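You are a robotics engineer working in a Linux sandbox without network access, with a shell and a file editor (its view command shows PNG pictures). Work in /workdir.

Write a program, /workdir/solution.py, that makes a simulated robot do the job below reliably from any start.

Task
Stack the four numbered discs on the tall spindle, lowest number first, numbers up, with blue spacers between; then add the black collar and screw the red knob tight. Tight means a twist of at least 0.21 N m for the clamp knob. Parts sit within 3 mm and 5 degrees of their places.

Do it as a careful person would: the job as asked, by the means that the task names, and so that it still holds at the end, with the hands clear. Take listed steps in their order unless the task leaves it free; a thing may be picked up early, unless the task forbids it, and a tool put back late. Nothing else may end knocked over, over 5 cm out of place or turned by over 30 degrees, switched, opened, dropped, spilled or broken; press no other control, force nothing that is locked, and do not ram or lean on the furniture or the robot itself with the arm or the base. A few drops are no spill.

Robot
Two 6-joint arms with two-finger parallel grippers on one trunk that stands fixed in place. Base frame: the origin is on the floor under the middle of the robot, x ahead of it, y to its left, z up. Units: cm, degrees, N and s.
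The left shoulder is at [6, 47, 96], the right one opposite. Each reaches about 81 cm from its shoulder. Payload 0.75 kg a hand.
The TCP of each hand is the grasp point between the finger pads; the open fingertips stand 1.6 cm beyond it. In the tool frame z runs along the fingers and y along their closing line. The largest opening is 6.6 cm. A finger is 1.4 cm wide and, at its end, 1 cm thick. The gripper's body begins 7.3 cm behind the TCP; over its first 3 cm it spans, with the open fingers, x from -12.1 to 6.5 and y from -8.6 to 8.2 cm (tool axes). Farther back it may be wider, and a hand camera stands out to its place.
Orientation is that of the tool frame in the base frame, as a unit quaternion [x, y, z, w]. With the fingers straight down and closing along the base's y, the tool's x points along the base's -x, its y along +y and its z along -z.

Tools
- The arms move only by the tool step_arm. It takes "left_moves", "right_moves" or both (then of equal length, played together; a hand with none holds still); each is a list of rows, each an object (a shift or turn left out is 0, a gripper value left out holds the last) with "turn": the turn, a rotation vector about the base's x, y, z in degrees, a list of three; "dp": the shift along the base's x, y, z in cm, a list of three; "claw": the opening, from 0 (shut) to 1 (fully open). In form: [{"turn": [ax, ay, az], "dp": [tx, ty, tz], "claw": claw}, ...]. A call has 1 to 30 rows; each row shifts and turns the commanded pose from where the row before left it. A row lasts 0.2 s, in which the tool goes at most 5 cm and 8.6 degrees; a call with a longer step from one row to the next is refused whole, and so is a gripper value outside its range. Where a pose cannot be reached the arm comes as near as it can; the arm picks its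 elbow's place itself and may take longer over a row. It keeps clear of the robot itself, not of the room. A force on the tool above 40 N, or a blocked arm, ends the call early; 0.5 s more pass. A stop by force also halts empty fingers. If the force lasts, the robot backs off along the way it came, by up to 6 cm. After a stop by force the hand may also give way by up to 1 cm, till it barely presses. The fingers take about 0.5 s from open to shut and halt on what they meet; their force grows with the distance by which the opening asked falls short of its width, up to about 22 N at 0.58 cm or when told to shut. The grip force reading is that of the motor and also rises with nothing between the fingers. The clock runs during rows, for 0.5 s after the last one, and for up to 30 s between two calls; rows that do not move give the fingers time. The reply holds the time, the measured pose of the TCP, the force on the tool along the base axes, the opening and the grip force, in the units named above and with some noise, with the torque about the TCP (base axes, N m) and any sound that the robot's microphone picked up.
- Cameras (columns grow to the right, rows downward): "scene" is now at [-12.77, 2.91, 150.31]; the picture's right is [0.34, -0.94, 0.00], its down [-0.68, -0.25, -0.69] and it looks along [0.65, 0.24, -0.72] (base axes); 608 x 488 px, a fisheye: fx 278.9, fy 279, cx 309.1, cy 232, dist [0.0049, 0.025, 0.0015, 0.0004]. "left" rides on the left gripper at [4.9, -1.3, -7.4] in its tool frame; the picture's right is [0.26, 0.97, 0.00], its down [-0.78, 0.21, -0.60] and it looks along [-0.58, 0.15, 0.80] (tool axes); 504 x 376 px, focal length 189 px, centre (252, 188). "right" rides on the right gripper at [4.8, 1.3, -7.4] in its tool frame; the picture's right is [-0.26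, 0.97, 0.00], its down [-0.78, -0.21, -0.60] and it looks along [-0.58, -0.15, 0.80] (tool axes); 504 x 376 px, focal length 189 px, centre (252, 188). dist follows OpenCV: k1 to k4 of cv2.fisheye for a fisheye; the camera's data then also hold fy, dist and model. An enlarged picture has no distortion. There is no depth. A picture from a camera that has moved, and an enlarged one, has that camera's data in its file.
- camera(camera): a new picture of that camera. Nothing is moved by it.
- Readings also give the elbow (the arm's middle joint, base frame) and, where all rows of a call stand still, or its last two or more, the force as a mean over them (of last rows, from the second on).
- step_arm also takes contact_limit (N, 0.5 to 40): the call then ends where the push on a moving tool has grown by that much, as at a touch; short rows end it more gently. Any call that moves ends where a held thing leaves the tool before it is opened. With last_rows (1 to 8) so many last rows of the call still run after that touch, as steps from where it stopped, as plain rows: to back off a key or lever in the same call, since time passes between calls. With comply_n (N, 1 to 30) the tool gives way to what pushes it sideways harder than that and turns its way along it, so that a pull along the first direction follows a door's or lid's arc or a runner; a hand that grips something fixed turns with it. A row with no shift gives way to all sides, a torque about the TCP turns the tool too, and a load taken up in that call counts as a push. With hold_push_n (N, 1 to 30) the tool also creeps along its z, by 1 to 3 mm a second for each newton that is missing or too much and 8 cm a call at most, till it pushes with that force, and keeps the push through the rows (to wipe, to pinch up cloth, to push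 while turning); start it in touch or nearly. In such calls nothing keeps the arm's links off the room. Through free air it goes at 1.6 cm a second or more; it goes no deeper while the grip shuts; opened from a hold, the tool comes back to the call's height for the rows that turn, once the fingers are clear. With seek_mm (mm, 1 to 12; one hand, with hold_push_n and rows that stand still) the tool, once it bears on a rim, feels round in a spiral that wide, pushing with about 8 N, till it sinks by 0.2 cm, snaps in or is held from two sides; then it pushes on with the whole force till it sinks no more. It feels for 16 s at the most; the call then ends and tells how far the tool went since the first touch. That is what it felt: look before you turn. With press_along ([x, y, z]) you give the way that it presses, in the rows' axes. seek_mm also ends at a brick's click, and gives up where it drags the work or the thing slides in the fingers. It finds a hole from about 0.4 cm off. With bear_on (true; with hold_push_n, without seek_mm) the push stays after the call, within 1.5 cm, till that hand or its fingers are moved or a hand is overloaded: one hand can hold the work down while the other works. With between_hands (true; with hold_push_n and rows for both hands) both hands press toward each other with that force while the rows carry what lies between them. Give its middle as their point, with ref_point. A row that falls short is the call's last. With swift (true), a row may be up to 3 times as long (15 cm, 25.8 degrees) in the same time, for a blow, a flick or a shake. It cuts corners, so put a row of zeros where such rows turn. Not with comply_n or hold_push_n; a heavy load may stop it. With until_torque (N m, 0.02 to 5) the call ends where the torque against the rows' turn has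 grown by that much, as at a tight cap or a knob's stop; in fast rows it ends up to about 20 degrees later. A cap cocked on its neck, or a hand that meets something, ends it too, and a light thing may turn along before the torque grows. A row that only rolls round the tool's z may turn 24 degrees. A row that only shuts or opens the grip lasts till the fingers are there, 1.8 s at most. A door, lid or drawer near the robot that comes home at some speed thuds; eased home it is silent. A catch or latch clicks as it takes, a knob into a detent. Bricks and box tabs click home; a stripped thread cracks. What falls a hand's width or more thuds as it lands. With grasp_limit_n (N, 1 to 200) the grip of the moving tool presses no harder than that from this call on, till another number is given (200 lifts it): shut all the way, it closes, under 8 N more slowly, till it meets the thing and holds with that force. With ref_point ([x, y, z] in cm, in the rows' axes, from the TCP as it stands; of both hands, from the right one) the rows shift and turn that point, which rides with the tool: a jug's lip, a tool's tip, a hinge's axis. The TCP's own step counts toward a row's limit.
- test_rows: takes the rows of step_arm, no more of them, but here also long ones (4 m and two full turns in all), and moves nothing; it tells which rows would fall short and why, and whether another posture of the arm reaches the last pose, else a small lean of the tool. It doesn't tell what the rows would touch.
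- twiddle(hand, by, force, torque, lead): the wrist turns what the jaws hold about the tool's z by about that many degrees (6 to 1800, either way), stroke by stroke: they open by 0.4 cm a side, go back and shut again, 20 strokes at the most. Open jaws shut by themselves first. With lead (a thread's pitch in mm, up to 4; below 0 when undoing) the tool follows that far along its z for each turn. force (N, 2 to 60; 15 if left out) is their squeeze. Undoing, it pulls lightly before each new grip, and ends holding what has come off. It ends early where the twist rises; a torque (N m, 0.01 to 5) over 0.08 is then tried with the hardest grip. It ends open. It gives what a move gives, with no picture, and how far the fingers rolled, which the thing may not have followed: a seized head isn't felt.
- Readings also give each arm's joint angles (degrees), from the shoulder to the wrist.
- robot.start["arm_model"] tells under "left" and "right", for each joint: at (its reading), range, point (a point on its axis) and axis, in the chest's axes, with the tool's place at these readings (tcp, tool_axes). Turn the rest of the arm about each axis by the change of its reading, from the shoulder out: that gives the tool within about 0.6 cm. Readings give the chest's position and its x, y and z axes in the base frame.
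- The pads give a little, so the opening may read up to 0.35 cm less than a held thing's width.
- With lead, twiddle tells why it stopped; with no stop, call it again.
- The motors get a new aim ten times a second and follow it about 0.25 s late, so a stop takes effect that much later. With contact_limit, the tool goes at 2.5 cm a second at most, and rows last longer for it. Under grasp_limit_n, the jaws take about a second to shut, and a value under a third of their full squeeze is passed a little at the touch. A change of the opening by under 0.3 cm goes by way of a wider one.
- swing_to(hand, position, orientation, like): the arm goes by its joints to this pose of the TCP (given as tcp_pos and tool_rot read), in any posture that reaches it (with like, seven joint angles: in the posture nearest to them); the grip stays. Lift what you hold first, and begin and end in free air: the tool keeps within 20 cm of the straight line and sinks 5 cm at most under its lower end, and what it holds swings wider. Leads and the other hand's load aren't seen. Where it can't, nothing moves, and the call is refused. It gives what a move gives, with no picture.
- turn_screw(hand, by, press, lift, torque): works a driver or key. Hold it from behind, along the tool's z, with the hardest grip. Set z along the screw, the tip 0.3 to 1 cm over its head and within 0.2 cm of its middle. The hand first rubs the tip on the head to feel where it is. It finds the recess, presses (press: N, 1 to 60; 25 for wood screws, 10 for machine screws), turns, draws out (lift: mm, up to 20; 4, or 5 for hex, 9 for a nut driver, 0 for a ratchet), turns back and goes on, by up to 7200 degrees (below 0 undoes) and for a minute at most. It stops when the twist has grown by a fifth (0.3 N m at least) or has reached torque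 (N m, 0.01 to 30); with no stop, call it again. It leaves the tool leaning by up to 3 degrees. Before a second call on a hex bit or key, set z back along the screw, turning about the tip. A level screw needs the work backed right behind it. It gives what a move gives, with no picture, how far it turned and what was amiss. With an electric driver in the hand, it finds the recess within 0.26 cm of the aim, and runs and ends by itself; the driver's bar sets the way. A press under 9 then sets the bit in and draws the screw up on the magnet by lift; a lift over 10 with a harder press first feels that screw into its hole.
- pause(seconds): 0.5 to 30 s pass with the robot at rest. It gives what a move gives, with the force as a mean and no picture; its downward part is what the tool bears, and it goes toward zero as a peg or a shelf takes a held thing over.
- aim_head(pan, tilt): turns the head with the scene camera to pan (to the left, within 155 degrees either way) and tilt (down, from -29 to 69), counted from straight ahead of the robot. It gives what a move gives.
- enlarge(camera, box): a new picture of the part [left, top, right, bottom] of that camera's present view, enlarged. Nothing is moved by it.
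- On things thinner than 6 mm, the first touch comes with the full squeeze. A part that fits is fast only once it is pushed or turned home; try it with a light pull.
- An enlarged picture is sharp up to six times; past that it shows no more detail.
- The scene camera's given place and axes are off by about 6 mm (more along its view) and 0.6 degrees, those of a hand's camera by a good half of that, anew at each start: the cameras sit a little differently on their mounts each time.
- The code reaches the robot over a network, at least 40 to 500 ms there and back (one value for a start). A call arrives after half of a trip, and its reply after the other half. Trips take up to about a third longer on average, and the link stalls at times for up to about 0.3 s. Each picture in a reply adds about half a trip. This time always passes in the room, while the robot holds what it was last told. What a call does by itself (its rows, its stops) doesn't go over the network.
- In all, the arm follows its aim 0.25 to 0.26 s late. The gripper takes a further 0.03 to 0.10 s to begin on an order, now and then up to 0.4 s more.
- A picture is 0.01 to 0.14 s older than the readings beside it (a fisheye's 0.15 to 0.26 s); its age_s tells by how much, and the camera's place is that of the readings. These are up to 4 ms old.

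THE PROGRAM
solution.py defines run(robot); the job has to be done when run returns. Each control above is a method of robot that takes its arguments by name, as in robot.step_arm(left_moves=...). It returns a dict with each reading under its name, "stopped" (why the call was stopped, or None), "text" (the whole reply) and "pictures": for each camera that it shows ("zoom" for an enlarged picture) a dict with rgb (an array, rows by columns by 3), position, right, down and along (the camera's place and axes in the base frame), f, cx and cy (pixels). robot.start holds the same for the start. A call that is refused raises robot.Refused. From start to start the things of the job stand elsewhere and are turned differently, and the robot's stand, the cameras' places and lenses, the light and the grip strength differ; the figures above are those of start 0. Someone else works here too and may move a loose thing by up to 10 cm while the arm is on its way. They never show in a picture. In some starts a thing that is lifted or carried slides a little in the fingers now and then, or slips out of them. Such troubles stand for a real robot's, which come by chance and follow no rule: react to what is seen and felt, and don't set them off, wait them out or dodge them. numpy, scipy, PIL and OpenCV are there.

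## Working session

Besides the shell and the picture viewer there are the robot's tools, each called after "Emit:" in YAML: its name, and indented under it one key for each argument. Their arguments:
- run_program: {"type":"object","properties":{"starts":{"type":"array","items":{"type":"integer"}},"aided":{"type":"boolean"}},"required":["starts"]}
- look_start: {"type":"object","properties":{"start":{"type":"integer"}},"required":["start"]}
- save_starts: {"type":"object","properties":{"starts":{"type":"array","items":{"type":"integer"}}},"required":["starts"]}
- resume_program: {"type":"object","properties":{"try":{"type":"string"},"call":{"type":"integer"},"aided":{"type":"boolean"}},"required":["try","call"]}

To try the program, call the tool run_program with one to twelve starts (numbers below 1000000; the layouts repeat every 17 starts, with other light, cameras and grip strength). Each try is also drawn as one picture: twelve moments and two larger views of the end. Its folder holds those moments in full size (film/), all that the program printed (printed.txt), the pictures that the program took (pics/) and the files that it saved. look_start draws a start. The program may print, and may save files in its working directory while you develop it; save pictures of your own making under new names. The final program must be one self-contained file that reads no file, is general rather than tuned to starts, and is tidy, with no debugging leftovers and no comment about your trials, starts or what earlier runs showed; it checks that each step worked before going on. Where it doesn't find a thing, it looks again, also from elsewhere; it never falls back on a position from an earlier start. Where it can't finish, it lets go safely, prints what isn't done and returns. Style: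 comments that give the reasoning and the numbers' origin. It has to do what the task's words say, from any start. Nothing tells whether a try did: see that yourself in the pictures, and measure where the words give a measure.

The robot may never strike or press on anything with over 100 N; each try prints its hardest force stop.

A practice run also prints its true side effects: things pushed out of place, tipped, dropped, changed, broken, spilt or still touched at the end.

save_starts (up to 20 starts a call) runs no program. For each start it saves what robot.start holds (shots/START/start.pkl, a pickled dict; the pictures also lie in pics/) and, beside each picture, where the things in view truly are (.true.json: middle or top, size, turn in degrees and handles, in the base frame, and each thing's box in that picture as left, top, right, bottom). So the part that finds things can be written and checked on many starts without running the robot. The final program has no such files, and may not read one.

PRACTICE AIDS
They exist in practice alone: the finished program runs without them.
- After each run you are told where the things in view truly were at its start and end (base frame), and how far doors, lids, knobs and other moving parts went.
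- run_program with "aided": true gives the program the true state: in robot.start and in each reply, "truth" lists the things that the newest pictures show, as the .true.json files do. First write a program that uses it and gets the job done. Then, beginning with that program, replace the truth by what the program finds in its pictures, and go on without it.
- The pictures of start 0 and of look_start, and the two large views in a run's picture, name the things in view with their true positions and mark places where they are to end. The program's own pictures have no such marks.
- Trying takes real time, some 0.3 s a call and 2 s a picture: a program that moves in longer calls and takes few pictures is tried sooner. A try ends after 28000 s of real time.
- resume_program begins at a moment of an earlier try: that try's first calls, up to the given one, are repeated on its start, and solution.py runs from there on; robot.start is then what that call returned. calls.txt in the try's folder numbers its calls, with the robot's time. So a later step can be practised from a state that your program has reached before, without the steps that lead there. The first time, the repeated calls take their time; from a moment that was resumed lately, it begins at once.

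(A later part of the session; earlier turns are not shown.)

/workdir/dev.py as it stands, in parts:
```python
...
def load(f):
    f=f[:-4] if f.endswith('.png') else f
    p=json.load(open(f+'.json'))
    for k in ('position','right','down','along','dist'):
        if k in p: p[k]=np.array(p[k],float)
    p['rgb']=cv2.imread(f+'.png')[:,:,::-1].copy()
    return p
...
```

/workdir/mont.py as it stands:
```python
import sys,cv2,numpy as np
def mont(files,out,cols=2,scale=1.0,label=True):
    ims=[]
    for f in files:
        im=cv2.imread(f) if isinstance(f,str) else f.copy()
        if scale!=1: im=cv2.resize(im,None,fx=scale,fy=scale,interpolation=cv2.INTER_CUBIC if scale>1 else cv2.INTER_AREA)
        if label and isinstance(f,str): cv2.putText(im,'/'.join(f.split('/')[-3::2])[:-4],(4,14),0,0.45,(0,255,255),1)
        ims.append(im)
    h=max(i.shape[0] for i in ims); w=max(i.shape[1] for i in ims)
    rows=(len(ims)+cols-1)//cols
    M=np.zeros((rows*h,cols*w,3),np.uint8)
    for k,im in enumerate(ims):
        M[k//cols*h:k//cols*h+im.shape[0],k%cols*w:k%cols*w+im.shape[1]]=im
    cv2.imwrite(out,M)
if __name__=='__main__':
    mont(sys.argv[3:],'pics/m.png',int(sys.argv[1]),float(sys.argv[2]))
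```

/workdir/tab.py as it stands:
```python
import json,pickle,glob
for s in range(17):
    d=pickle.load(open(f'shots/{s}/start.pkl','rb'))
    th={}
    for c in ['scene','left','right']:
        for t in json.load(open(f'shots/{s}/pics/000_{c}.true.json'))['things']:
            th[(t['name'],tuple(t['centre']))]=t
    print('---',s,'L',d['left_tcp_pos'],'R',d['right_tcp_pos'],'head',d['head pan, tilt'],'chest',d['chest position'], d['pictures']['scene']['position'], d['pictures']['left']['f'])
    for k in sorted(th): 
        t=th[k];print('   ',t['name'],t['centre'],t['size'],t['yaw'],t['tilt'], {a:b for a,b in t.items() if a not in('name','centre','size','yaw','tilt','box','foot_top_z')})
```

```bash
cd /workdir; cat an1.py an2.py; python3 tab.py; cat shots/0/pics/*scene*.true.json | head -150
```

```text
import pickle,json,sys
exec(open('src/a_geom.py').read()); exec(open('src/b_arm.py').read())
from mont import mont
np.set_printoptions(precision=2,suppress=True,linewidth=170)
def grid(*axes): return np.stack(np.meshgrid(*axes),-1).reshape(-1,len(axes))
def fingermask(v,p,R,w):
    m=np.zeros(v.tone.shape,np.uint8)
    for s in(-1,1):
        P=np.array([[x*a,s*(w/2+t),z] for a,z,T in((.9,2.2,.5),(2.8,-4.5,3.2)) for x in(-1,1) for t in(-.3,T)]+[[-2.8,s*(w/2-.3),-7]])
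        cv2.fillConvexPoly(m,cv2.convexHull(np.clip(v.project(p+P@R.T),-3000,3000).astype(np.int32)),1)
    return m.astype(np.float32)
def slots(S,step):
    ys=np.arange(S[1]-80,S[1]+36,step); E=[]
    for k in range(-2,3):
        x=S[0]+2.3+5*k
        E+=[segment([x-.42,ys[0],80],[x-.42,ys[-1],80],len(ys)),segment([x+.42,ys[-1],80],[x+.42,ys[0],80],len(ys))]
    return join(*E)
def plate(S):
    a,b=3.78,3.17;c=.7;o=np.array([S[0],S[1],80.6])
    return join(*[segment(o+p,o+q,12) for p,q in(([a,-b+c,0],[a,b-c,0]),([a-c,b,0],[c-a,b,0]),([-a,b-c,0],[-a,c-b,0]),([c-a,-b,0],[a-c,-b,0]))])
res={};ims=[]
for s in (0,10,11):
    S,L=pickle.load(open(f'runs/007_start{s}/log.pkl','rb'))
    sp=list({tuple(t['centre']) for c in('scene','left','right') for t in json.load(open(f'shots/{s}/pics/000_{c}.true.json'))['things'] if t['name']=='spacer'})
    res[s]=[]
    for i,(h,tag,pic,(p,R),q,w) in enumerate(L):
        v=View(pic); m=fingermask(v,p,R,w); vis=lambda v,P:np.nan_to_num(sample(m,v.project(P)[None])[0],nan=1)<.5
        P,T=slots(S,3.); best=np.zeros(6)
        mv=lambda x:v.moved(x[:3],(rot(x[:3])-np.eye(3))@(v.C-p)+x[3:])
        tone=np.where(m>0,np.nan,cv2.GaussianBlur(v.tone,(0,0),.8)).astype(np.float32)
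        mid=P.reshape(5,2,-1,3)[:,0].reshape(-1,3)+[.42,0,0]; tri=np.stack([mid,mid+X*1.1,mid-X*1.1])
        a=np.arange(-7,7.1,1);b=np.arange(-1,1.1,.5)
        for G in (grid(a,a,a,[-1,0,1],[0],[0]),grid(b*2,b*2,b,b,[0],b)):
            G=G+best; Rs=rot(G[:,:3]); Cs=p+Rs@(v.C-p)+G[:,3:]
            qq=(tri[:,None]-Cs[None,:,None])@(Rs@v.R); sm=sample(tone,v.centre+v.f*qq[...,:2]/np.maximum(qq[...,2:],1e-3))
            best=G[np.nansum(np.clip(np.minimum(sm[1],sm[2])-sm[0],0,.4),1).argmax()]
        P,T=slots(S,1.)
        use=vis(mv(best),P)&(np.linalg.norm(P-v.C,axis=1)<45)
        x,sh=fit_edges(lambda x:[(mv(x),P,T,-1,use)],best,np.array([2,2,2,1,1,1.]),(3,2),noise=.3)
        Q,U=join(*[circle(np.array(c)+[0,0,.9],Z,1.6,24) for c in sp]); PP,PT=plate(S)
        blue=(v.rgb[...,2]-v.rgb[...,0])/(v.rgb.sum(2)+30); dy=np.arange(-3,3,.05)
        u=mv(x); Cc=np.array(sp)+[0,0,.9]
        sc=np.array([np.nansum(np.clip(sample(blue,u.project(Q-Y*d)[None]*.8+.2*np.repeat(u.project(Cc-Y*d),24,0)[None]),0,.12))*3+np.clip(-u.contrast(PP-Y*d,PT,1.5),0,.3).sum() for d in dy]); x[4]+=dy[sc.argmax()]
        uq,up=vis(mv(x),Q),vis(mv(x),PP)
        x,sh=fit_edges(lambda x:[(mv(x),P,T,-1,use),(mv(x),Q,U,0,uq),(mv(x),PP,PT,-1,up)],x,np.array([2,2,2,1,1,1.]),(3,2),noise=.3)
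        n=(sh*[use.sum(),uq.sum(),up.sum()]).astype(int)
        res[s].append((h,tag,p,R,q,x,n,mv(x).C,mv(x).R,v.C,v.R))
        if s==10: print(i,h[0],tag,p,x,n)
        if s==10 and i in(3,10,13,17,24,28):
            im=cv2.resize(v.rgb[:,:,::-1].astype(np.uint8),None,fx=1.2,fy=1.2)
            for a in np.vstack([P[use],Q[uq],PP[up]]):
                t=(mv(x).project(a)+.5)*1.2; cv2.circle(im,(int(t[0]),int(t[1])),0,(0,0,255))
            ims.append(im)
pickle.dump(res,open('an1.pkl','wb')); mont(ims,'pics/m.png',3)
import pickle
exec(open('src/a_geom.py').read()); exec(open('src/b_arm.py').read())
np.set_printoptions(precision=2,suppress=True,linewidth=170)
res=pickle.load(open('an1.pkl','rb'))
for s in res:
    for h in('left','right'):
        a=object.__new__(Arm); a.side=1 if h=='left' else -1; a.shoulder=np.array([6,47*a.side,96.])
        D=[r for r in res[s] if r[0]==h and r[6][0]>140]
        def rs(x,mode):
            out=[]
            for _,tag,p,R,q,xx,n,C,Rc,C0,Rc0 in D:
                p1,R1,_=a.forward(q+x[:6]); p0,R0,_=a.forward(q)
                B=rot(x[12:15]); p1=a.shoulder+B@(p1-a.shoulder)+x[15:18]; R1=B@R1
                Cp=p1+R1@(R0.T@(C0-p0)+x[6:9]); Rp=R1@rot(x[9:12])@R0.T@Rc0
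                out.append(np.r_[rotvec(Rc@Rp.T)/.2,(C-Cp)/.1*[1,n[1]>35,1]])
            return np.r_[np.ravel(out),x[:6]/mode[0],x[6:9]/.35,x[9:12]/.35,x[12:15]/mode[1],x[15:18]/mode[2]]
        for mode in((5,.001,.001),(5,.001,2),(.001,5,5),(5,3,2)):
            r=least_squares(rs,np.zeros(18),args=(mode,),loss='soft_l1'); e=r.fun[:-18].reshape(-1,6)*[.2,.2,.2,.1,.1,.1]
            print(s,h[0],len(D),mode,'mad',np.mean(np.abs(e),0),'q',r.x[:6],'m',r.x[6:9],r.x[12:] if mode[2]>1 else '')
--- 0 L [27.39, 22.56, 116.22] R [28.12, -7.35, 110.82] head [20.1, 46.2] chest [0.0, 0.0, 96.0] [-12.77   2.91 150.31] 189.3
    clamp knob [50.2, -23.0, 81.0] [3.2, 3.2, 2.1] 146.0 0 {}
    numbered disc [39.8, 13.3, 85.8] [10.5, 10.5, 0.6] -90.0 90 {}
    numbered disc [39.8, 26.8, 85.8] [10.5, 10.5, 0.6] -90.0 90 {}
    numbered disc [51.8, 13.3, 85.8] [10.5, 10.5, 0.6] -90.0 90 {}
    numbered disc [51.8, 26.8, 85.8] [10.5, 10.5, 0.6] -90.0 90 {}
    spacer [40.4, -24.7, 80.9] [3.2, 3.2, 1.8] 47.0 0 {}
    spacer [49.9, -6.2, 80.9] [3.2, 3.2, 1.8] -114.0 0 {}
    spacer [50.5, -12.6, 80.9] [3.2, 3.2, 1.8] 120.0 0 {}
--- 1 L [39.68, 46.95, 113.85] R [29.96, -18.85, 114.42] head [-37.6, 44.3] chest [0.02, -0.02, 96.0] [-13.88  -5.25 150.6 ] 189.3
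    clamp collar [42.7, -41.7, 80.6] [4.4, 4.4, 1.2] -171.0 0 {}
    clamp knob [39.4, -33.3, 81.0] [3.2, 3.2, 2.1] -138.0 0 {}
    numbered disc [29.8, -6.7, 85.8] [10.5, 10.5, 0.6] -90.0 90 {}
    numbered disc [29.8, 6.8, 85.8] [10.5, 10.5, 0.6] -90.0 90 {}
    numbered disc [41.8, -6.7, 85.8] [10.5, 10.5, 0.6] -90.0 90 {}
    numbered disc [41.8, 6.8, 85.8] [10.5, 10.5, 0.6] -90.0 90 {}
    spacer [28.5, -41.9, 80.9] [3.2, 3.2, 1.8] -90.0 0 {}
    spacer [28.5, -35.7, 80.9] [3.2, 3.2, 1.8] -90.0 0 {}
    spacer [32.7, -30.6, 80.9] [3.2, 3.2, 1.8] 106.0 0 {}
--- 2 L [27.08, 10.48, 110.92] R [26.47, -11.82, 110.96] head [-1.9, 63.5] chest [0.01, 0.02, 96.0] [-14.19  -0.22 148.03] 189.3
    clamp collar [36.7, 3.2, 80.6] [4.4, 4.4, 1.2] 45.0 0 {}
    clamp knob [34.0, -34.4, 81.0] [3.2, 3.2, 2.1] 152.0 0 {}
    numbered disc [29.8, 3.3, 85.8] [10.5, 10.5, 0.6] -90.0 90 {}
    numbered disc [29.8, 16.8, 85.8] [10.5, 10.5, 0.6] -90.0 90 {}
    numbered disc [41.8, 3.3, 85.8] [10.5, 10.5, 0.6] -90.0 90 {}
    numbered disc [41.8, 16.8, 85.8] [10.5, 10.5, 0.6] -90.0 90 {}
    spacer [28.5, -31.9, 80.9] [3.2, 3.2, 1.8] -90.0 0 {}
    spacer [28.5, -25.7, 80.9] [3.2, 3.2, 1.8] -90.0 0 {}
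    spacer [28.7, -17.3, 80.9] [3.2, 3.2, 1.8] 99.0 0 {}
--- 3 L [26.32, 12.17, 110.92] R [25.89, -12.95, 114.77] head [2.6, 54.0] chest [0.0, 0.0, 96.0] [-13.05   0.35 149.22] 189.3
    clamp collar [53.4, -29.3, 80.6] [4.4, 4.4, 1.2] 59.0 0 {}
    clamp knob [37.7, -12.7, 81.0] [3.2, 3.2, 2.1] 172.0 0 {}
    numbered disc [39.8, -1.7, 85.8] [10.5, 10.5, 0.6] -90.0 90 {}
    numbered disc [39.8, 11.8, 85.8] [10.5, 10.5, 0.6] -90.0 90 {}
    numbered disc [51.8, -1.7, 85.8] [10.5, 10.5, 0.6] -90.0 90 {}
    numbered disc [51.8, 11.8, 85.8] [10.5, 10.5, 0.6] -90.0 90 {}
    spacer [37.3, -45.3, 80.9] [3.2, 3.2, 1.8] -31.0 0 {}
    spacer [37.4, -34.6, 80.9] [3.2, 3.2, 1.8] -178.0 0 {}
    spacer [38.5, -24.5, 80.9] [3.2, 3.2, 1.8] -90.0 0 {}
--- 4 L [28.01, 7.55, 110.81] R [32.65, -26.14, 111.06] head [-1.4, 42.8] chest [-0.01, -0.01, 95.98] [-11.96  -0.21 150.82] 189.3
    clamp collar [49.6, -18.0, 80.6] [4.4, 4.4, 1.2] 120.0 0 {}
    clamp knob [45.3, -33.1, 81.0] [3.2, 3.2, 2.1] 26.0 0 {}
    numbered disc [39.8, -6.7, 85.8] [10.5, 10.5, 0.6] -90.0 90 {}
    numbered disc [39.8, 6.8, 85.8] [10.5, 10.5, 0.6] -90.0 90 {}
    numbered disc [51.8, -6.7, 85.8] [10.5, 10.5, 0.6] -90.0 90 {}
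    numbered disc [51.8, 6.8, 85.8] [10.5, 10.5, 0.6] -90.0 90 {}
    spacer [38.5, -41.9, 80.9] [3.2, 3.2, 1.8] -90.0 0 {}
    spacer [38.5, -35.7, 80.9] [3.2, 3.2, 1.8] -90.0 0 {}
    spacer [38.6, -31.0, 80.9] [3.2, 3.2, 1.8] -90.0 0 {}
--- 5 L [26.92, 10.85, 110.91] R [29.49, -19.67, 114.17] head [17.3, 43.0] chest [0.02, 0.0, 96.02] [-12.38   2.6  150.79] 189.3
    clamp collar [60.4, -25.2, 80.6] [4.4, 4.4, 1.2] -88.0 0 {}
    clamp knob [58.7, -33.4, 81.0] [3.2, 3.2, 2.1] 175.0 0 {}
    numbered disc [44.8, -1.7, 85.8] [10.5, 10.5, 0.6] -90.0 90 {}
    numbered disc [44.8, 11.8, 85.8] [10.5, 10.5, 0.6] -90.0 90 {}
    numbered disc [56.8, -1.7, 85.8] [10.5, 10.5, 0.6] -90.0 90 {}
    numbered disc [56.8, 11.8, 85.8] [10.5, 10.5, 0.6] -90.0 90 {}
    spacer [43.5, -36.9, 80.9] [3.2, 3.2, 1.8] -90.0 0 {}
    spacer [43.5, -30.7, 80.9] [3.2, 3.2, 1.8] -90.0 0 {}
    spacer [43.5, -24.5, 80.9] [3.2, 3.2, 1.8] -90.0 0 {}
--- 6 L [27.29, 10.01, 110.86] R [26.94, -10.88, 110.9] head [-23.2, 51.0] chest [0.01, -0.0, 95.99] [-13.36  -3.15 149.63] 189.3
    clamp collar [45.0, 0.0, 80.6] [4.4, 4.4, 1.2] 57.0 0 {}
    clamp knob [56.1, -37.6, 81.0] [3.2, 3.2, 2.1] -119.0 0 {}
    numbered disc [39.8, 3.3, 85.8] [10.5, 10.5, 0.6] -90.0 90 {}
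    numbered disc [39.8, 16.8, 85.8] [10.5, 10.5, 0.6] -90.0 90 {}
    numbered disc [51.8, 3.3, 85.8] [10.5, 10.5, 0.6] -90.0 90 {}
    numbered disc [51.8, 16.8, 85.8] [10.5, 10.5, 0.6] -90.0 90 {}
    spacer [37.4, -38.3, 80.9] [3.2, 3.2, 1.8] -126.0 0 {}
    spacer [38.5, -25.7, 80.9] [3.2, 3.2, 1.8] -90.0 0 {}
    spacer [38.5, -19.5, 80.9] [3.2, 3.2, 1.8] -90.0 0 {}
--- 7 L [27.21, 10.21, 110.94] R [25.81, -13.23, 110.92] head [7.2, 61.4] chest [-0.0, 0.0, 95.99] [-13.97   0.85 148.28] 189.3
    clamp collar [34.2, 5.1, 80.6] [4.4, 4.4, 1.2] 22.0 0 {}
    clamp knob [40.4, -19.1, 81.0] [3.2, 3.2, 2.1] -17.0 0 {}
    numbered disc [29.8, -1.7, 85.8] [10.5, 10.5, 0.6] -90.0 90 {}
    numbered disc [29.8, 11.8, 85.8] [10.5, 10.5, 0.6] -90.0 90 {}
    numbered disc [41.8, -1.7, 85.8] [10.5, 10.5, 0.6] -90.0 90 {}
    numbered disc [41.8, 11.8, 85.8] [10.5, 10.5, 0.6] -90.0 90 {}
    spacer [26.9, -29.2, 80.9] [3.2, 3.2, 1.8] -95.0 0 {}
    spacer [27.1, -38.5, 80.9] [3.2, 3.2, 1.8] -12.0 0 {}
    spacer [28.5, -24.5, 80.9] [3.2, 3.2, 1.8] -90.0 0 {}
--- 8 L [27.53, 9.18, 113.04] R [26.49, -11.72, 110.94] head [-17.2, 66.6] chest [-0.0, 0.0, 96.0] [-14.88  -1.81 147.69] 189.3
    clamp collar [57.6, -7.4, 80.6] [4.4, 4.4, 1.2] 163.0 0 {}
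    clamp knob [56.5, -17.7, 81.0] [3.2, 3.2, 2.1] 176.0 0 {}
    numbered disc [34.8, -1.7, 85.8] [10.5, 10.5, 0.6] -90.0 90 {}
    numbered disc [34.8, 11.8, 85.8] [10.5, 10.5, 0.6] -90.0 90 {}
    numbered disc [46.8, -1.7, 85.8] [10.5, 10.5, 0.6] -90.0 90 {}
    numbered disc [46.8, 11.8, 85.8] [10.5, 10.5, 0.6] -90.0 90 {}
    spacer [33.5, -24.5, 80.9] [3.2, 3.2, 1.8] -90.0 0 {}
    spacer [33.6, -32.7, 80.9] [3.2, 3.2, 1.8] -90.0 0 {}
    spacer [45.6, -47.2, 80.9] [3.2, 3.2, 1.8] -132.0 0 {}
--- 9 L [27.5, 9.31, 110.91] R [27.22, -10.04, 110.86] head [0.9, 62.7] chest [-0.03, 0.01, 95.99] [-1.4080e+01  1.1000e-01  1.4814e+02] 189.3
    clamp collar [51.0, -19.6, 80.6] [4.4, 4.4, 1.2] 173.0 0 {}
    clamp knob [48.3, -11.7, 81.0] [3.2, 3.2, 2.1] 18.0 0 {}
    numbered disc [34.8, -1.7, 85.8] [10.5, 10.5, 0.6] -90.0 90 {}
    numbered disc [34.8, 11.8, 85.8] [10.5, 10.5, 0.6] -90.0 90 {}
    numbered disc [46.8, -1.7, 85.8] [10.5, 10.5, 0.6] -90.0 90 {}
    numbered disc [46.8, 11.8, 85.8] [10.5, 10.5, 0.6] -90.0 90 {}
    spacer [33.6, -43.3, 80.9] [3.2, 3.2, 1.8] -118.0 0 {}
    spacer [35.3, -25.9, 80.9] [3.2, 3.2, 1.8] -115.0 0 {}
    spacer [35.8, -31.7, 80.9] [3.2, 3.2, 1.8] -98.0 0 {}
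--- 10 L [33.19, 29.56, 111.03] R [28.84, -3.27, 110.64] head [11.2, 48.2] chest [-0.01, -0.02, 95.99] [-12.61   1.6  150.02] 189.3
    clamp collar [43.3, -14.5, 80.6] [4.4, 4.4, 1.2] 94.0 0 {}
    clamp knob [41.0, 5.1, 81.0] [3.2, 3.2, 2.1] -23.0 0 {}
    numbered disc [34.8, 8.3, 85.8] [10.5, 10.5, 0.6] -90.0 90 {}
    numbered disc [34.8, 21.8, 85.8] [10.5, 10.5, 0.6] -90.0 90 {}
    numbered disc [46.8, 8.3, 85.8] [10.5, 10.5, 0.6] -90.0 90 {}
    numbered disc [46.8, 21.8, 85.8] [10.5, 10.5, 0.6] -90.0 90 {}
    spacer [33.5, -14.5, 80.9] [3.2, 3.2, 1.8] -90.0 0 {}
    spacer [36.0, -22.5, 80.9] [3.2, 3.2, 1.8] 60.0 0 {}
    spacer [44.7, -35.4, 80.9] [3.2, 3.2, 1.8] 133.0 0 {}
--- 11 L [28.41, 5.89, 110.84] R [33.16, -25.55, 111.0] head [-27.5, 51.4] chest [-0.0, 0.01, 96.0] [-13.66  -3.66 149.57] 189.3
    clamp collar [41.6, -41.4, 80.6] [4.4, 4.4, 1.2] 54.0 0 {}
    clamp knob [25.0, -20.8, 81.0] [3.2, 3.2, 2.1] 73.0 0 {}
    numbered disc [29.8, -6.7, 85.8] [10.5, 10.5, 0.6] -90.0 90 {}
    numbered disc [29.8, 6.8, 85.8] [10.5, 10.5, 0.6] -90.0 90 {}
    numbered disc [41.8, -6.7, 85.8] [10.5, 10.5, 0.6] -90.0 90 {}
    numbered disc [41.8, 6.8, 85.8] [10.5, 10.5, 0.6] -90.0 90 {}
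    spacer [27.1, -46.8, 80.9] [3.2, 3.2, 1.8] -175.0 0 {}
    spacer [28.5, -35.7, 80.9] [3.2, 3.2, 1.8] -90.0 0 {}
    spacer [28.5, -29.5, 80.9] [3.2, 3.2, 1.8] -90.0 0 {}
--- 12 L [28.72, 4.36, 110.82] R [33.28, -25.37, 111.04] head [-13.8, 53.5] chest [0.0, 0.0, 96.0] [-13.21  -1.83 149.28] 189.3
    clamp collar [44.9, -36.5, 80.6] [4.4, 4.4, 1.2] -24.0 0 {}
    clamp knob [36.5, -46.0, 81.0] [3.2, 3.2, 2.1] -125.0 0 {}
    numbered disc [29.8, -6.7, 85.8] [10.5, 10.5, 0.6] -90.0 90 {}
    numbered disc [29.8, 6.8, 85.8] [10.5, 10.5, 0.6] -90.0 90 {}
    numbered disc [41.8, -6.7, 85.8] [10.5, 10.5, 0.6] -90.0 90 {}
    numbered disc [41.8, 6.8, 85.8] [10.5, 10.5, 0.6] -90.0 90 {}
    spacer [26.7, -43.5, 80.9] [3.2, 3.2, 1.8] -91.0 0 {}
    spacer [28.5, -35.7, 80.9] [3.2, 3.2, 1.8] -90.0 0 {}
    spacer [28.5, -29.5, 80.9] [3.2, 3.2, 1.8] -90.0 0 {}
--- 13 L [26.07, 12.76, 110.9] R [25.97, -12.88, 110.97] head [7.0, 44.6] chest [-0.01, -0.01, 96.0] [-12.19   1.05 150.55] 189.3
    clamp collar [53.7, -19.1, 80.6] [4.4, 4.4, 1.2] -74.0 0 {}
    clamp knob [52.6, -35.6, 81.0] [3.2, 3.2, 2.1] -35.0 0 {}
    numbered disc [44.8, 3.3, 85.8] [10.5, 10.5, 0.6] -90.0 90 {}
    numbered disc [44.8, 16.8, 85.8] [10.5, 10.5, 0.6] -90.0 90 {}
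    numbered disc [56.8, 3.3, 85.8] [10.5, 10.5, 0.6] -90.0 90 {}
    numbered disc [56.8, 16.8, 85.8] [10.5, 10.5, 0.6] -90.0 90 {}
    spacer [43.5, -25.7, 80.9] [3.2, 3.2, 1.8] -90.0 0 {}
    spacer [43.5, -19.5, 80.9] [3.2, 3.2, 1.8] -90.0 0 {}
    spacer [45.4, -33.8, 80.9] [3.2, 3.2, 1.8] 146.0 0 {}
--- 14 L [30.54, 18.09, 110.94] R [28.22, -6.7, 110.89] head [19.2, 51.7] chest [0.0, -0.0, 95.98] [-13.24   2.6  149.52] 189.3
    clamp collar [36.1, -30.7, 80.6] [4.4, 4.4, 1.2] 117.0 0 {}
    clamp knob [40.7, -6.8, 81.0] [3.2, 3.2, 2.1] 32.0 0 {}
    numbered disc [29.8, 8.3, 85.8] [10.5, 10.5, 0.6] -90.0 90 {}
    numbered disc [29.8, 21.8, 85.8] [10.5, 10.5, 0.6] -90.0 90 {}
    numbered disc [41.8, 8.3, 85.8] [10.5, 10.5, 0.6] -90.0 90 {}
    numbered disc [41.8, 21.8, 85.8] [10.5, 10.5, 0.6] -90.0 90 {}
    spacer [28.4, -34.1, 80.9] [3.2, 3.2, 1.8] 133.0 0 {}
    spacer [28.5, -20.7, 80.9] [3.2, 3.2, 1.8] -90.0 0 {}
    spacer [28.7, -15.6, 80.9] [3.2, 3.2, 1.8] -92.0 0 {}
--- 15 L [26.23, 12.46, 110.91] R [27.04, -10.53, 110.92] head [-20.1, 40.9] chest [-0.01, -0.0, 95.99] [-12.36  -3.05 151.11] 189.3
    clamp collar [57.4, -9.3, 80.6] [4.4, 4.4, 1.2] -77.0 0 {}
    clamp knob [43.0, 1.0, 81.0] [3.2, 3.2, 2.1] 62.0 0 {}
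    numbered disc [34.8, 3.3, 85.8] [10.5, 10.5, 0.6] -90.0 90 {}
    numbered disc [34.8, 16.8, 85.8] [10.5, 10.5, 0.6] -90.0 90 {}
    numbered disc [46.8, 3.3, 85.8] [10.5, 10.5, 0.6] -90.0 90 {}
    numbered disc [46.8, 16.8, 85.8] [10.5, 10.5, 0.6] -90.0 90 {}
    spacer [31.4, -41.4, 80.9] [3.2, 3.2, 1.8] -88.0 0 {}
    spacer [33.5, -25.7, 80.9] [3.2, 3.2, 1.8] -90.0 0 {}
    spacer [33.5, -19.5, 80.9] [3.2, 3.2, 1.8] -90.0 0 {}
--- 16 L [28.0, 7.54, 110.83] R [30.35, -18.29, 110.93] head [-11.3, 35.2] chest [-0.0, 0.0, 96.0] [-11.61  -1.82 152.01] 189.3
    clamp collar [40.3, 1.3, 80.6] [4.4, 4.4, 1.2] 135.0 0 {}
    clamp knob [43.6, -39.4, 81.0] [3.2, 3.2, 2.1] 86.0 0 {}
    numbered disc [34.8, -1.7, 85.8] [10.5, 10.5, 0.6] -90.0 90 {}
    numbered disc [34.8, 11.8, 85.8] [10.5, 10.5, 0.6] -90.0 90 {}
    numbered disc [46.8, -1.7, 85.8] [10.5, 10.5, 0.6] -90.0 90 {}
    numbered disc [46.8, 11.8, 85.8] [10.5, 10.5, 0.6] -90.0 90 {}
    spacer [33.3, -35.0, 80.9] [3.2, 3.2, 1.8] 96.0 0 {}
    spacer [33.5, -24.5, 80.9] [3.2, 3.2, 1.8] -90.0 0 {}
    spacer [34.6, -46.8, 80.9] [3.2, 3.2, 1.8] 105.0 0 {}
{"time_s": 0.0, "things": [{"name": "numbered disc", "centre": [51.8, 13.3, 85.8], "size": [10.5, 10.5, 0.6], "yaw": -90.0, "tilt": 90, "foot_top_z": [80.3, 91.2], "box": [330, 218, 362, 242]}, {"name": "spacer", "centre": [49.9, -6.2, 80.9], "size": [3.2, 3.2, 1.8], "yaw": -114.0, "tilt": 0, "foot_top_z": [80.0, 81.8], "box": [394, 254, 405, 265]}, {"name": "numbered disc", "centre": [39.8, 26.8, 85.8], "size": [10.5, 10.5, 0.6], "yaw": -90.0, "tilt": 90, "foot_top_z": [80.3, 91.2], "box": [279, 233, 310, 258]}, {"name": "spacer", "centre": [50.5, -12.6, 80.9], "size": [3.2, 3.2, 1.8], "yaw": 120.0, "tilt": 0, "foot_top_z": [80.0, 81.8], "box": [413, 257, 424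, 269]}, {"name": "numbered disc", "centre": [39.8, 13.3, 85.8], "size": [10.5, 10.5, 0.6], "yaw": -90.0, "tilt": 90, "foot_top_z": [80.3, 91.2], "box": [319, 244, 354, 269]}, {"name": "spacer", "centre": [40.4, -24.7, 80.9], "size": [3.2, 3.2, 1.8], "yaw": 47.0, "tilt": 0, "foot_top_z": [80.0, 81.8], "box": [445, 289, 457, 302]}, {"name": "numbered disc", "centre": [51.8, 26.8, 85.8], "size": [10.5, 10.5, 0.6], "yaw": -90.0, "tilt": 90, "foot_top_z": [80.3, 91.2], "box": [293, 209, 323, 232]}, {"name": "clamp knob", "centre": [50.2, -23.0, 81.0], "size": [3.2, 3.2, 2.1], "yaw": 146.0, "tilt": 0, "foot_top_z": [80.0, 82.1], "box": [443, 265, 452, 275]}]}
```

View /workdir/start0/pics/000_scene.png

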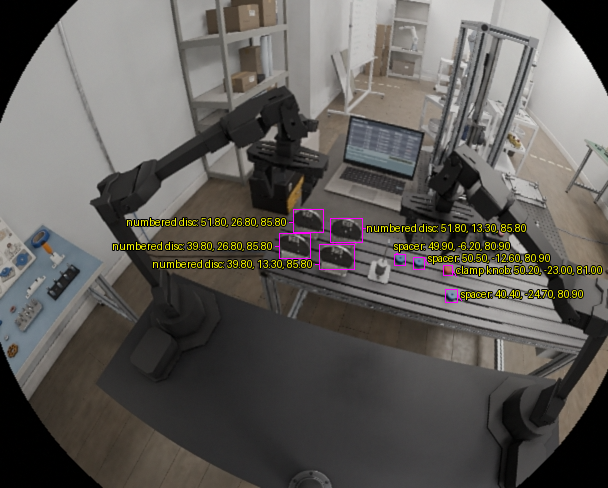

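```bash
cd /workdir; ls runs/00{2,3,4,5}*/ runs/00{2,3,4,5}*/pics | head -120; python3 mont.py 3 1 shots/{0,2,6,7,10,15}/pics/000_left.png
```

```text
runs/002_start1/:
pics

runs/002_start1/pics:
000_left.json
000_left.png
000_right.json
000_right.png
000_scene.json
000_scene.png

runs/003_start0/:
calls.txt
film
film.png
pics
printed.txt
solution.py

runs/003_start0/pics:
000_left.json
000_left.png
000_right.json
000_right.png
000_scene.json
000_scene.png
003_scene.json
003_scene.png
004_zoom.json
004_zoom.png
005_zoom.json
005_zoom.png
006_zoom.json
006_zoom.png
007_zoom.json
007_zoom.png

runs/004_start0/:
calls.txt
film
film.png
pics
printed.txt
solution.py

runs/004_start0/pics:
000_left.json
000_left.png
000_right.json
000_right.png
000_scene.json
000_scene.png
005_scene.json
005_scene.png
006_zoom.json
006_zoom.png
007_right.json
007_right.png
009_scene.json
009_scene.png
010_zoom.json
010_zoom.png
012_scene.json
012_scene.png
013_zoom.json
013_zoom.png
015_scene.json
015_scene.png
016_zoom.json
016_zoom.png
018_scene.json
018_scene.png
019_zoom.json
019_zoom.png
020_left.json
020_left.png
022_scene.json
022_scene.png
023_zoom.json
023_zoom.png
024_left.json
024_left.png

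runs/005_start0/:
calls.txt
film
film.png
pics
printed.txt
solution.py

runs/005_start0/pics:
000_left.json
000_left.png
000_right.json
000_right.png
000_scene.json
000_scene.png
002_right.json
002_right.png
010_right.json
010_right.png
014_right.json
014_right.png
019_right.json
019_right.png
023_right.json
023_right.png
042_right.json
042_right.png
046_right.json
046_right.png
051_right.json
051_right.png
055_right.json
055_right.png
058_right.json
058_right.png
061_right.json
061_right.png
```

View /workdir/pics/m.png

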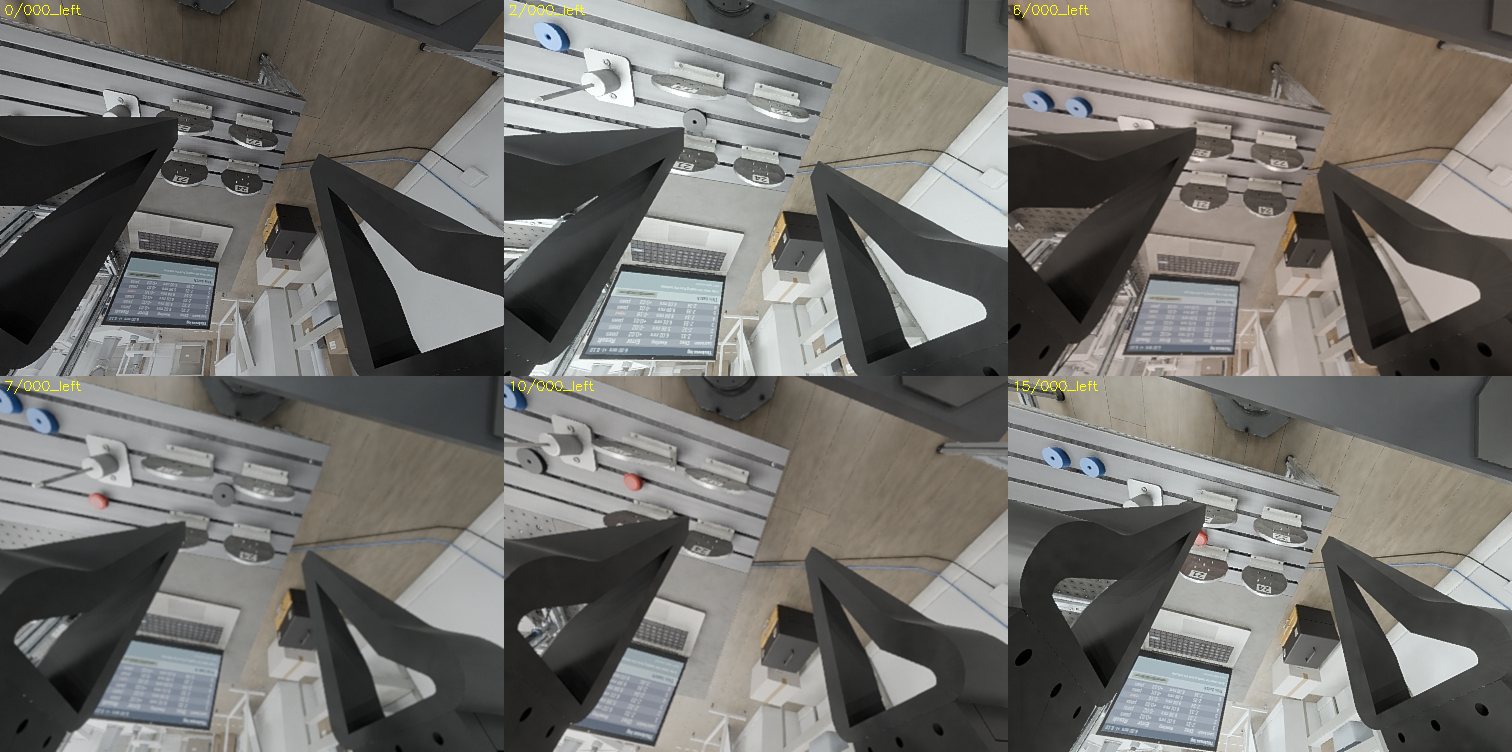

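```bash
cd /workdir; python3 - <<'E'
import pickle,cv2
from mont import mont
S,L=pickle.load(open('runs/007_start10/log.pkl','rb'))
ims=[]
for i in (0,1,2,3,8,9,10,11,13,22,23,26):
    im=L[i][2]['rgb'][:,:,::-1].copy(); cv2.putText(im,f'{i} {L[i][0]} {L[i][3][0].round()}',(4,14),0,.5,(0,255,255)); ims.append(im)
mont(ims,'pics/m.png',3)
E
python3 mont.py 3 0.8 runs/003_start0/pics/00*zoom.png runs/004_start0/pics/01[03]_zoom.png; cp pics/m.png pics/m2.png; python3 - <<'E'
import pickle,cv2,sys
sys.path.insert(0,'/workdir')
from mont import mont
S,L=pickle.load(open('/workdir/runs/007_start10/log.pkl','rb'))
ims=[]
for i in (0,1,2,3,8,9,10,11,13,22,23,26):
    im=L[i][2]['rgb'][:,:,::-1].copy(); cv2.putText(im,f'{i} {L[i][0]} {L[i][3][0].round()}',(4,14),0,.5,(0,255,255)); ims.append(im)
mont(ims,'/workdir/pics/m.png',3)
E
```

```text
(no output)
```

View /workdir/pics/m.png

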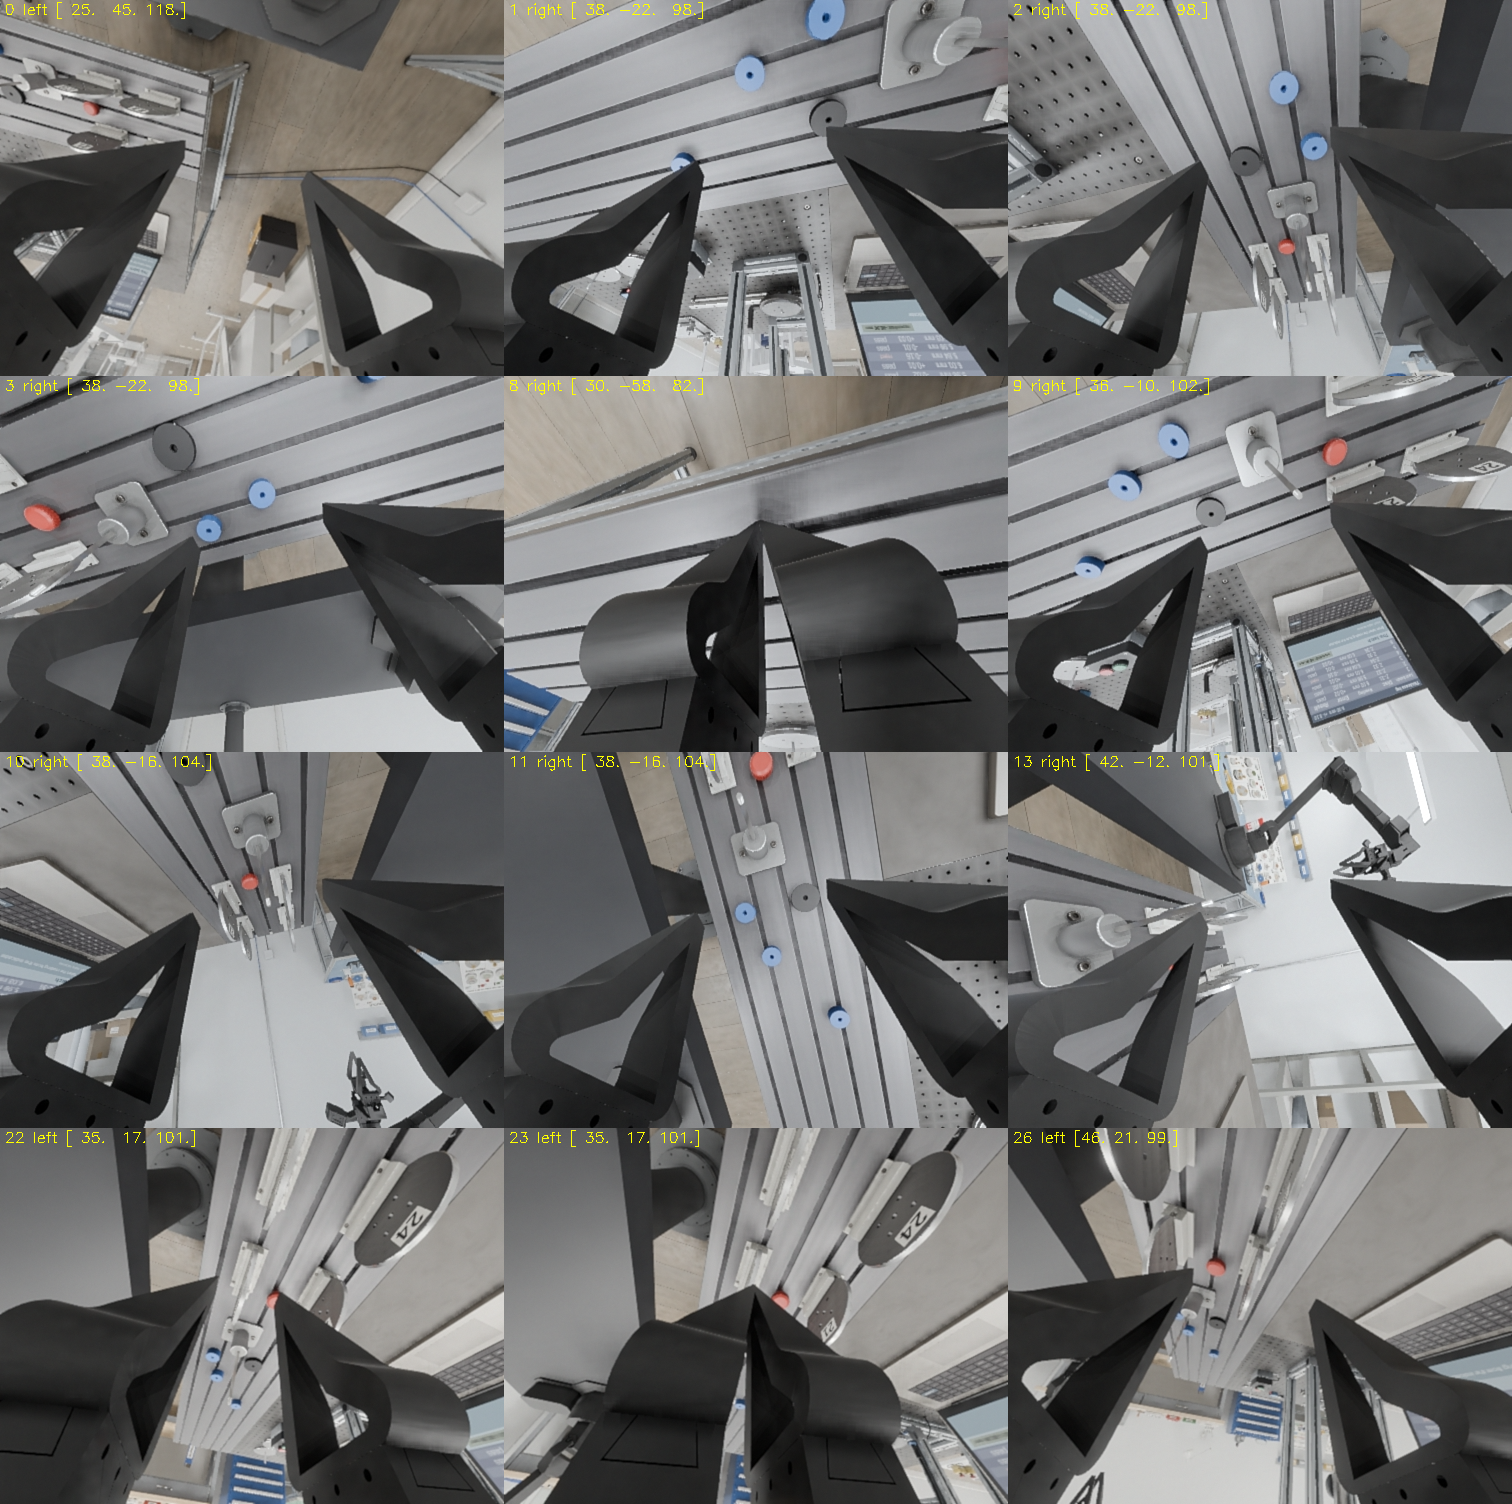

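View /workdir/pics/m2.png

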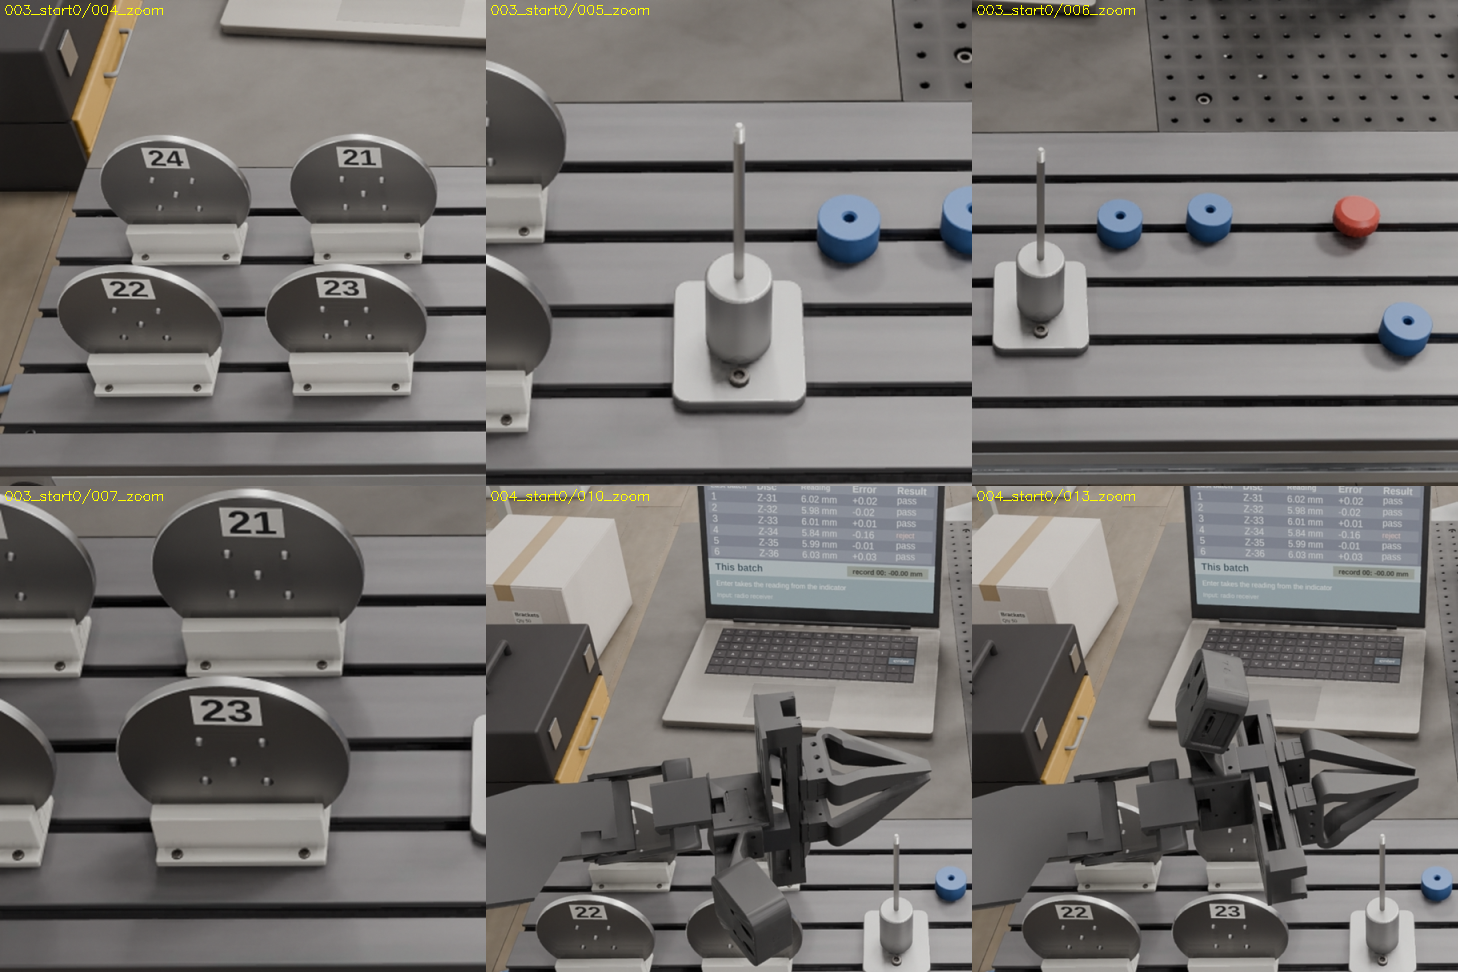

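```bash
cd /workdir
python3 - <<'E'
import pickle,cv2,numpy as np
from mont import mont
ims=[]
for s in (0,11):
    S,L=pickle.load(open(f'runs/007_start{s}/log.pkl','rb'))
    for i in (17,18,19,20,25,26):
        im=L[i][2]['rgb'][:,:,::-1].copy(); cv2.putText(im,f'{s} {i} {L[i][0]} {L[i][3][0].round()}',(4,14),0,.5,(0,255,255)); ims.append(im)
mont(ims,'pics/m.png',3)
E
```

```text
(no output)
```

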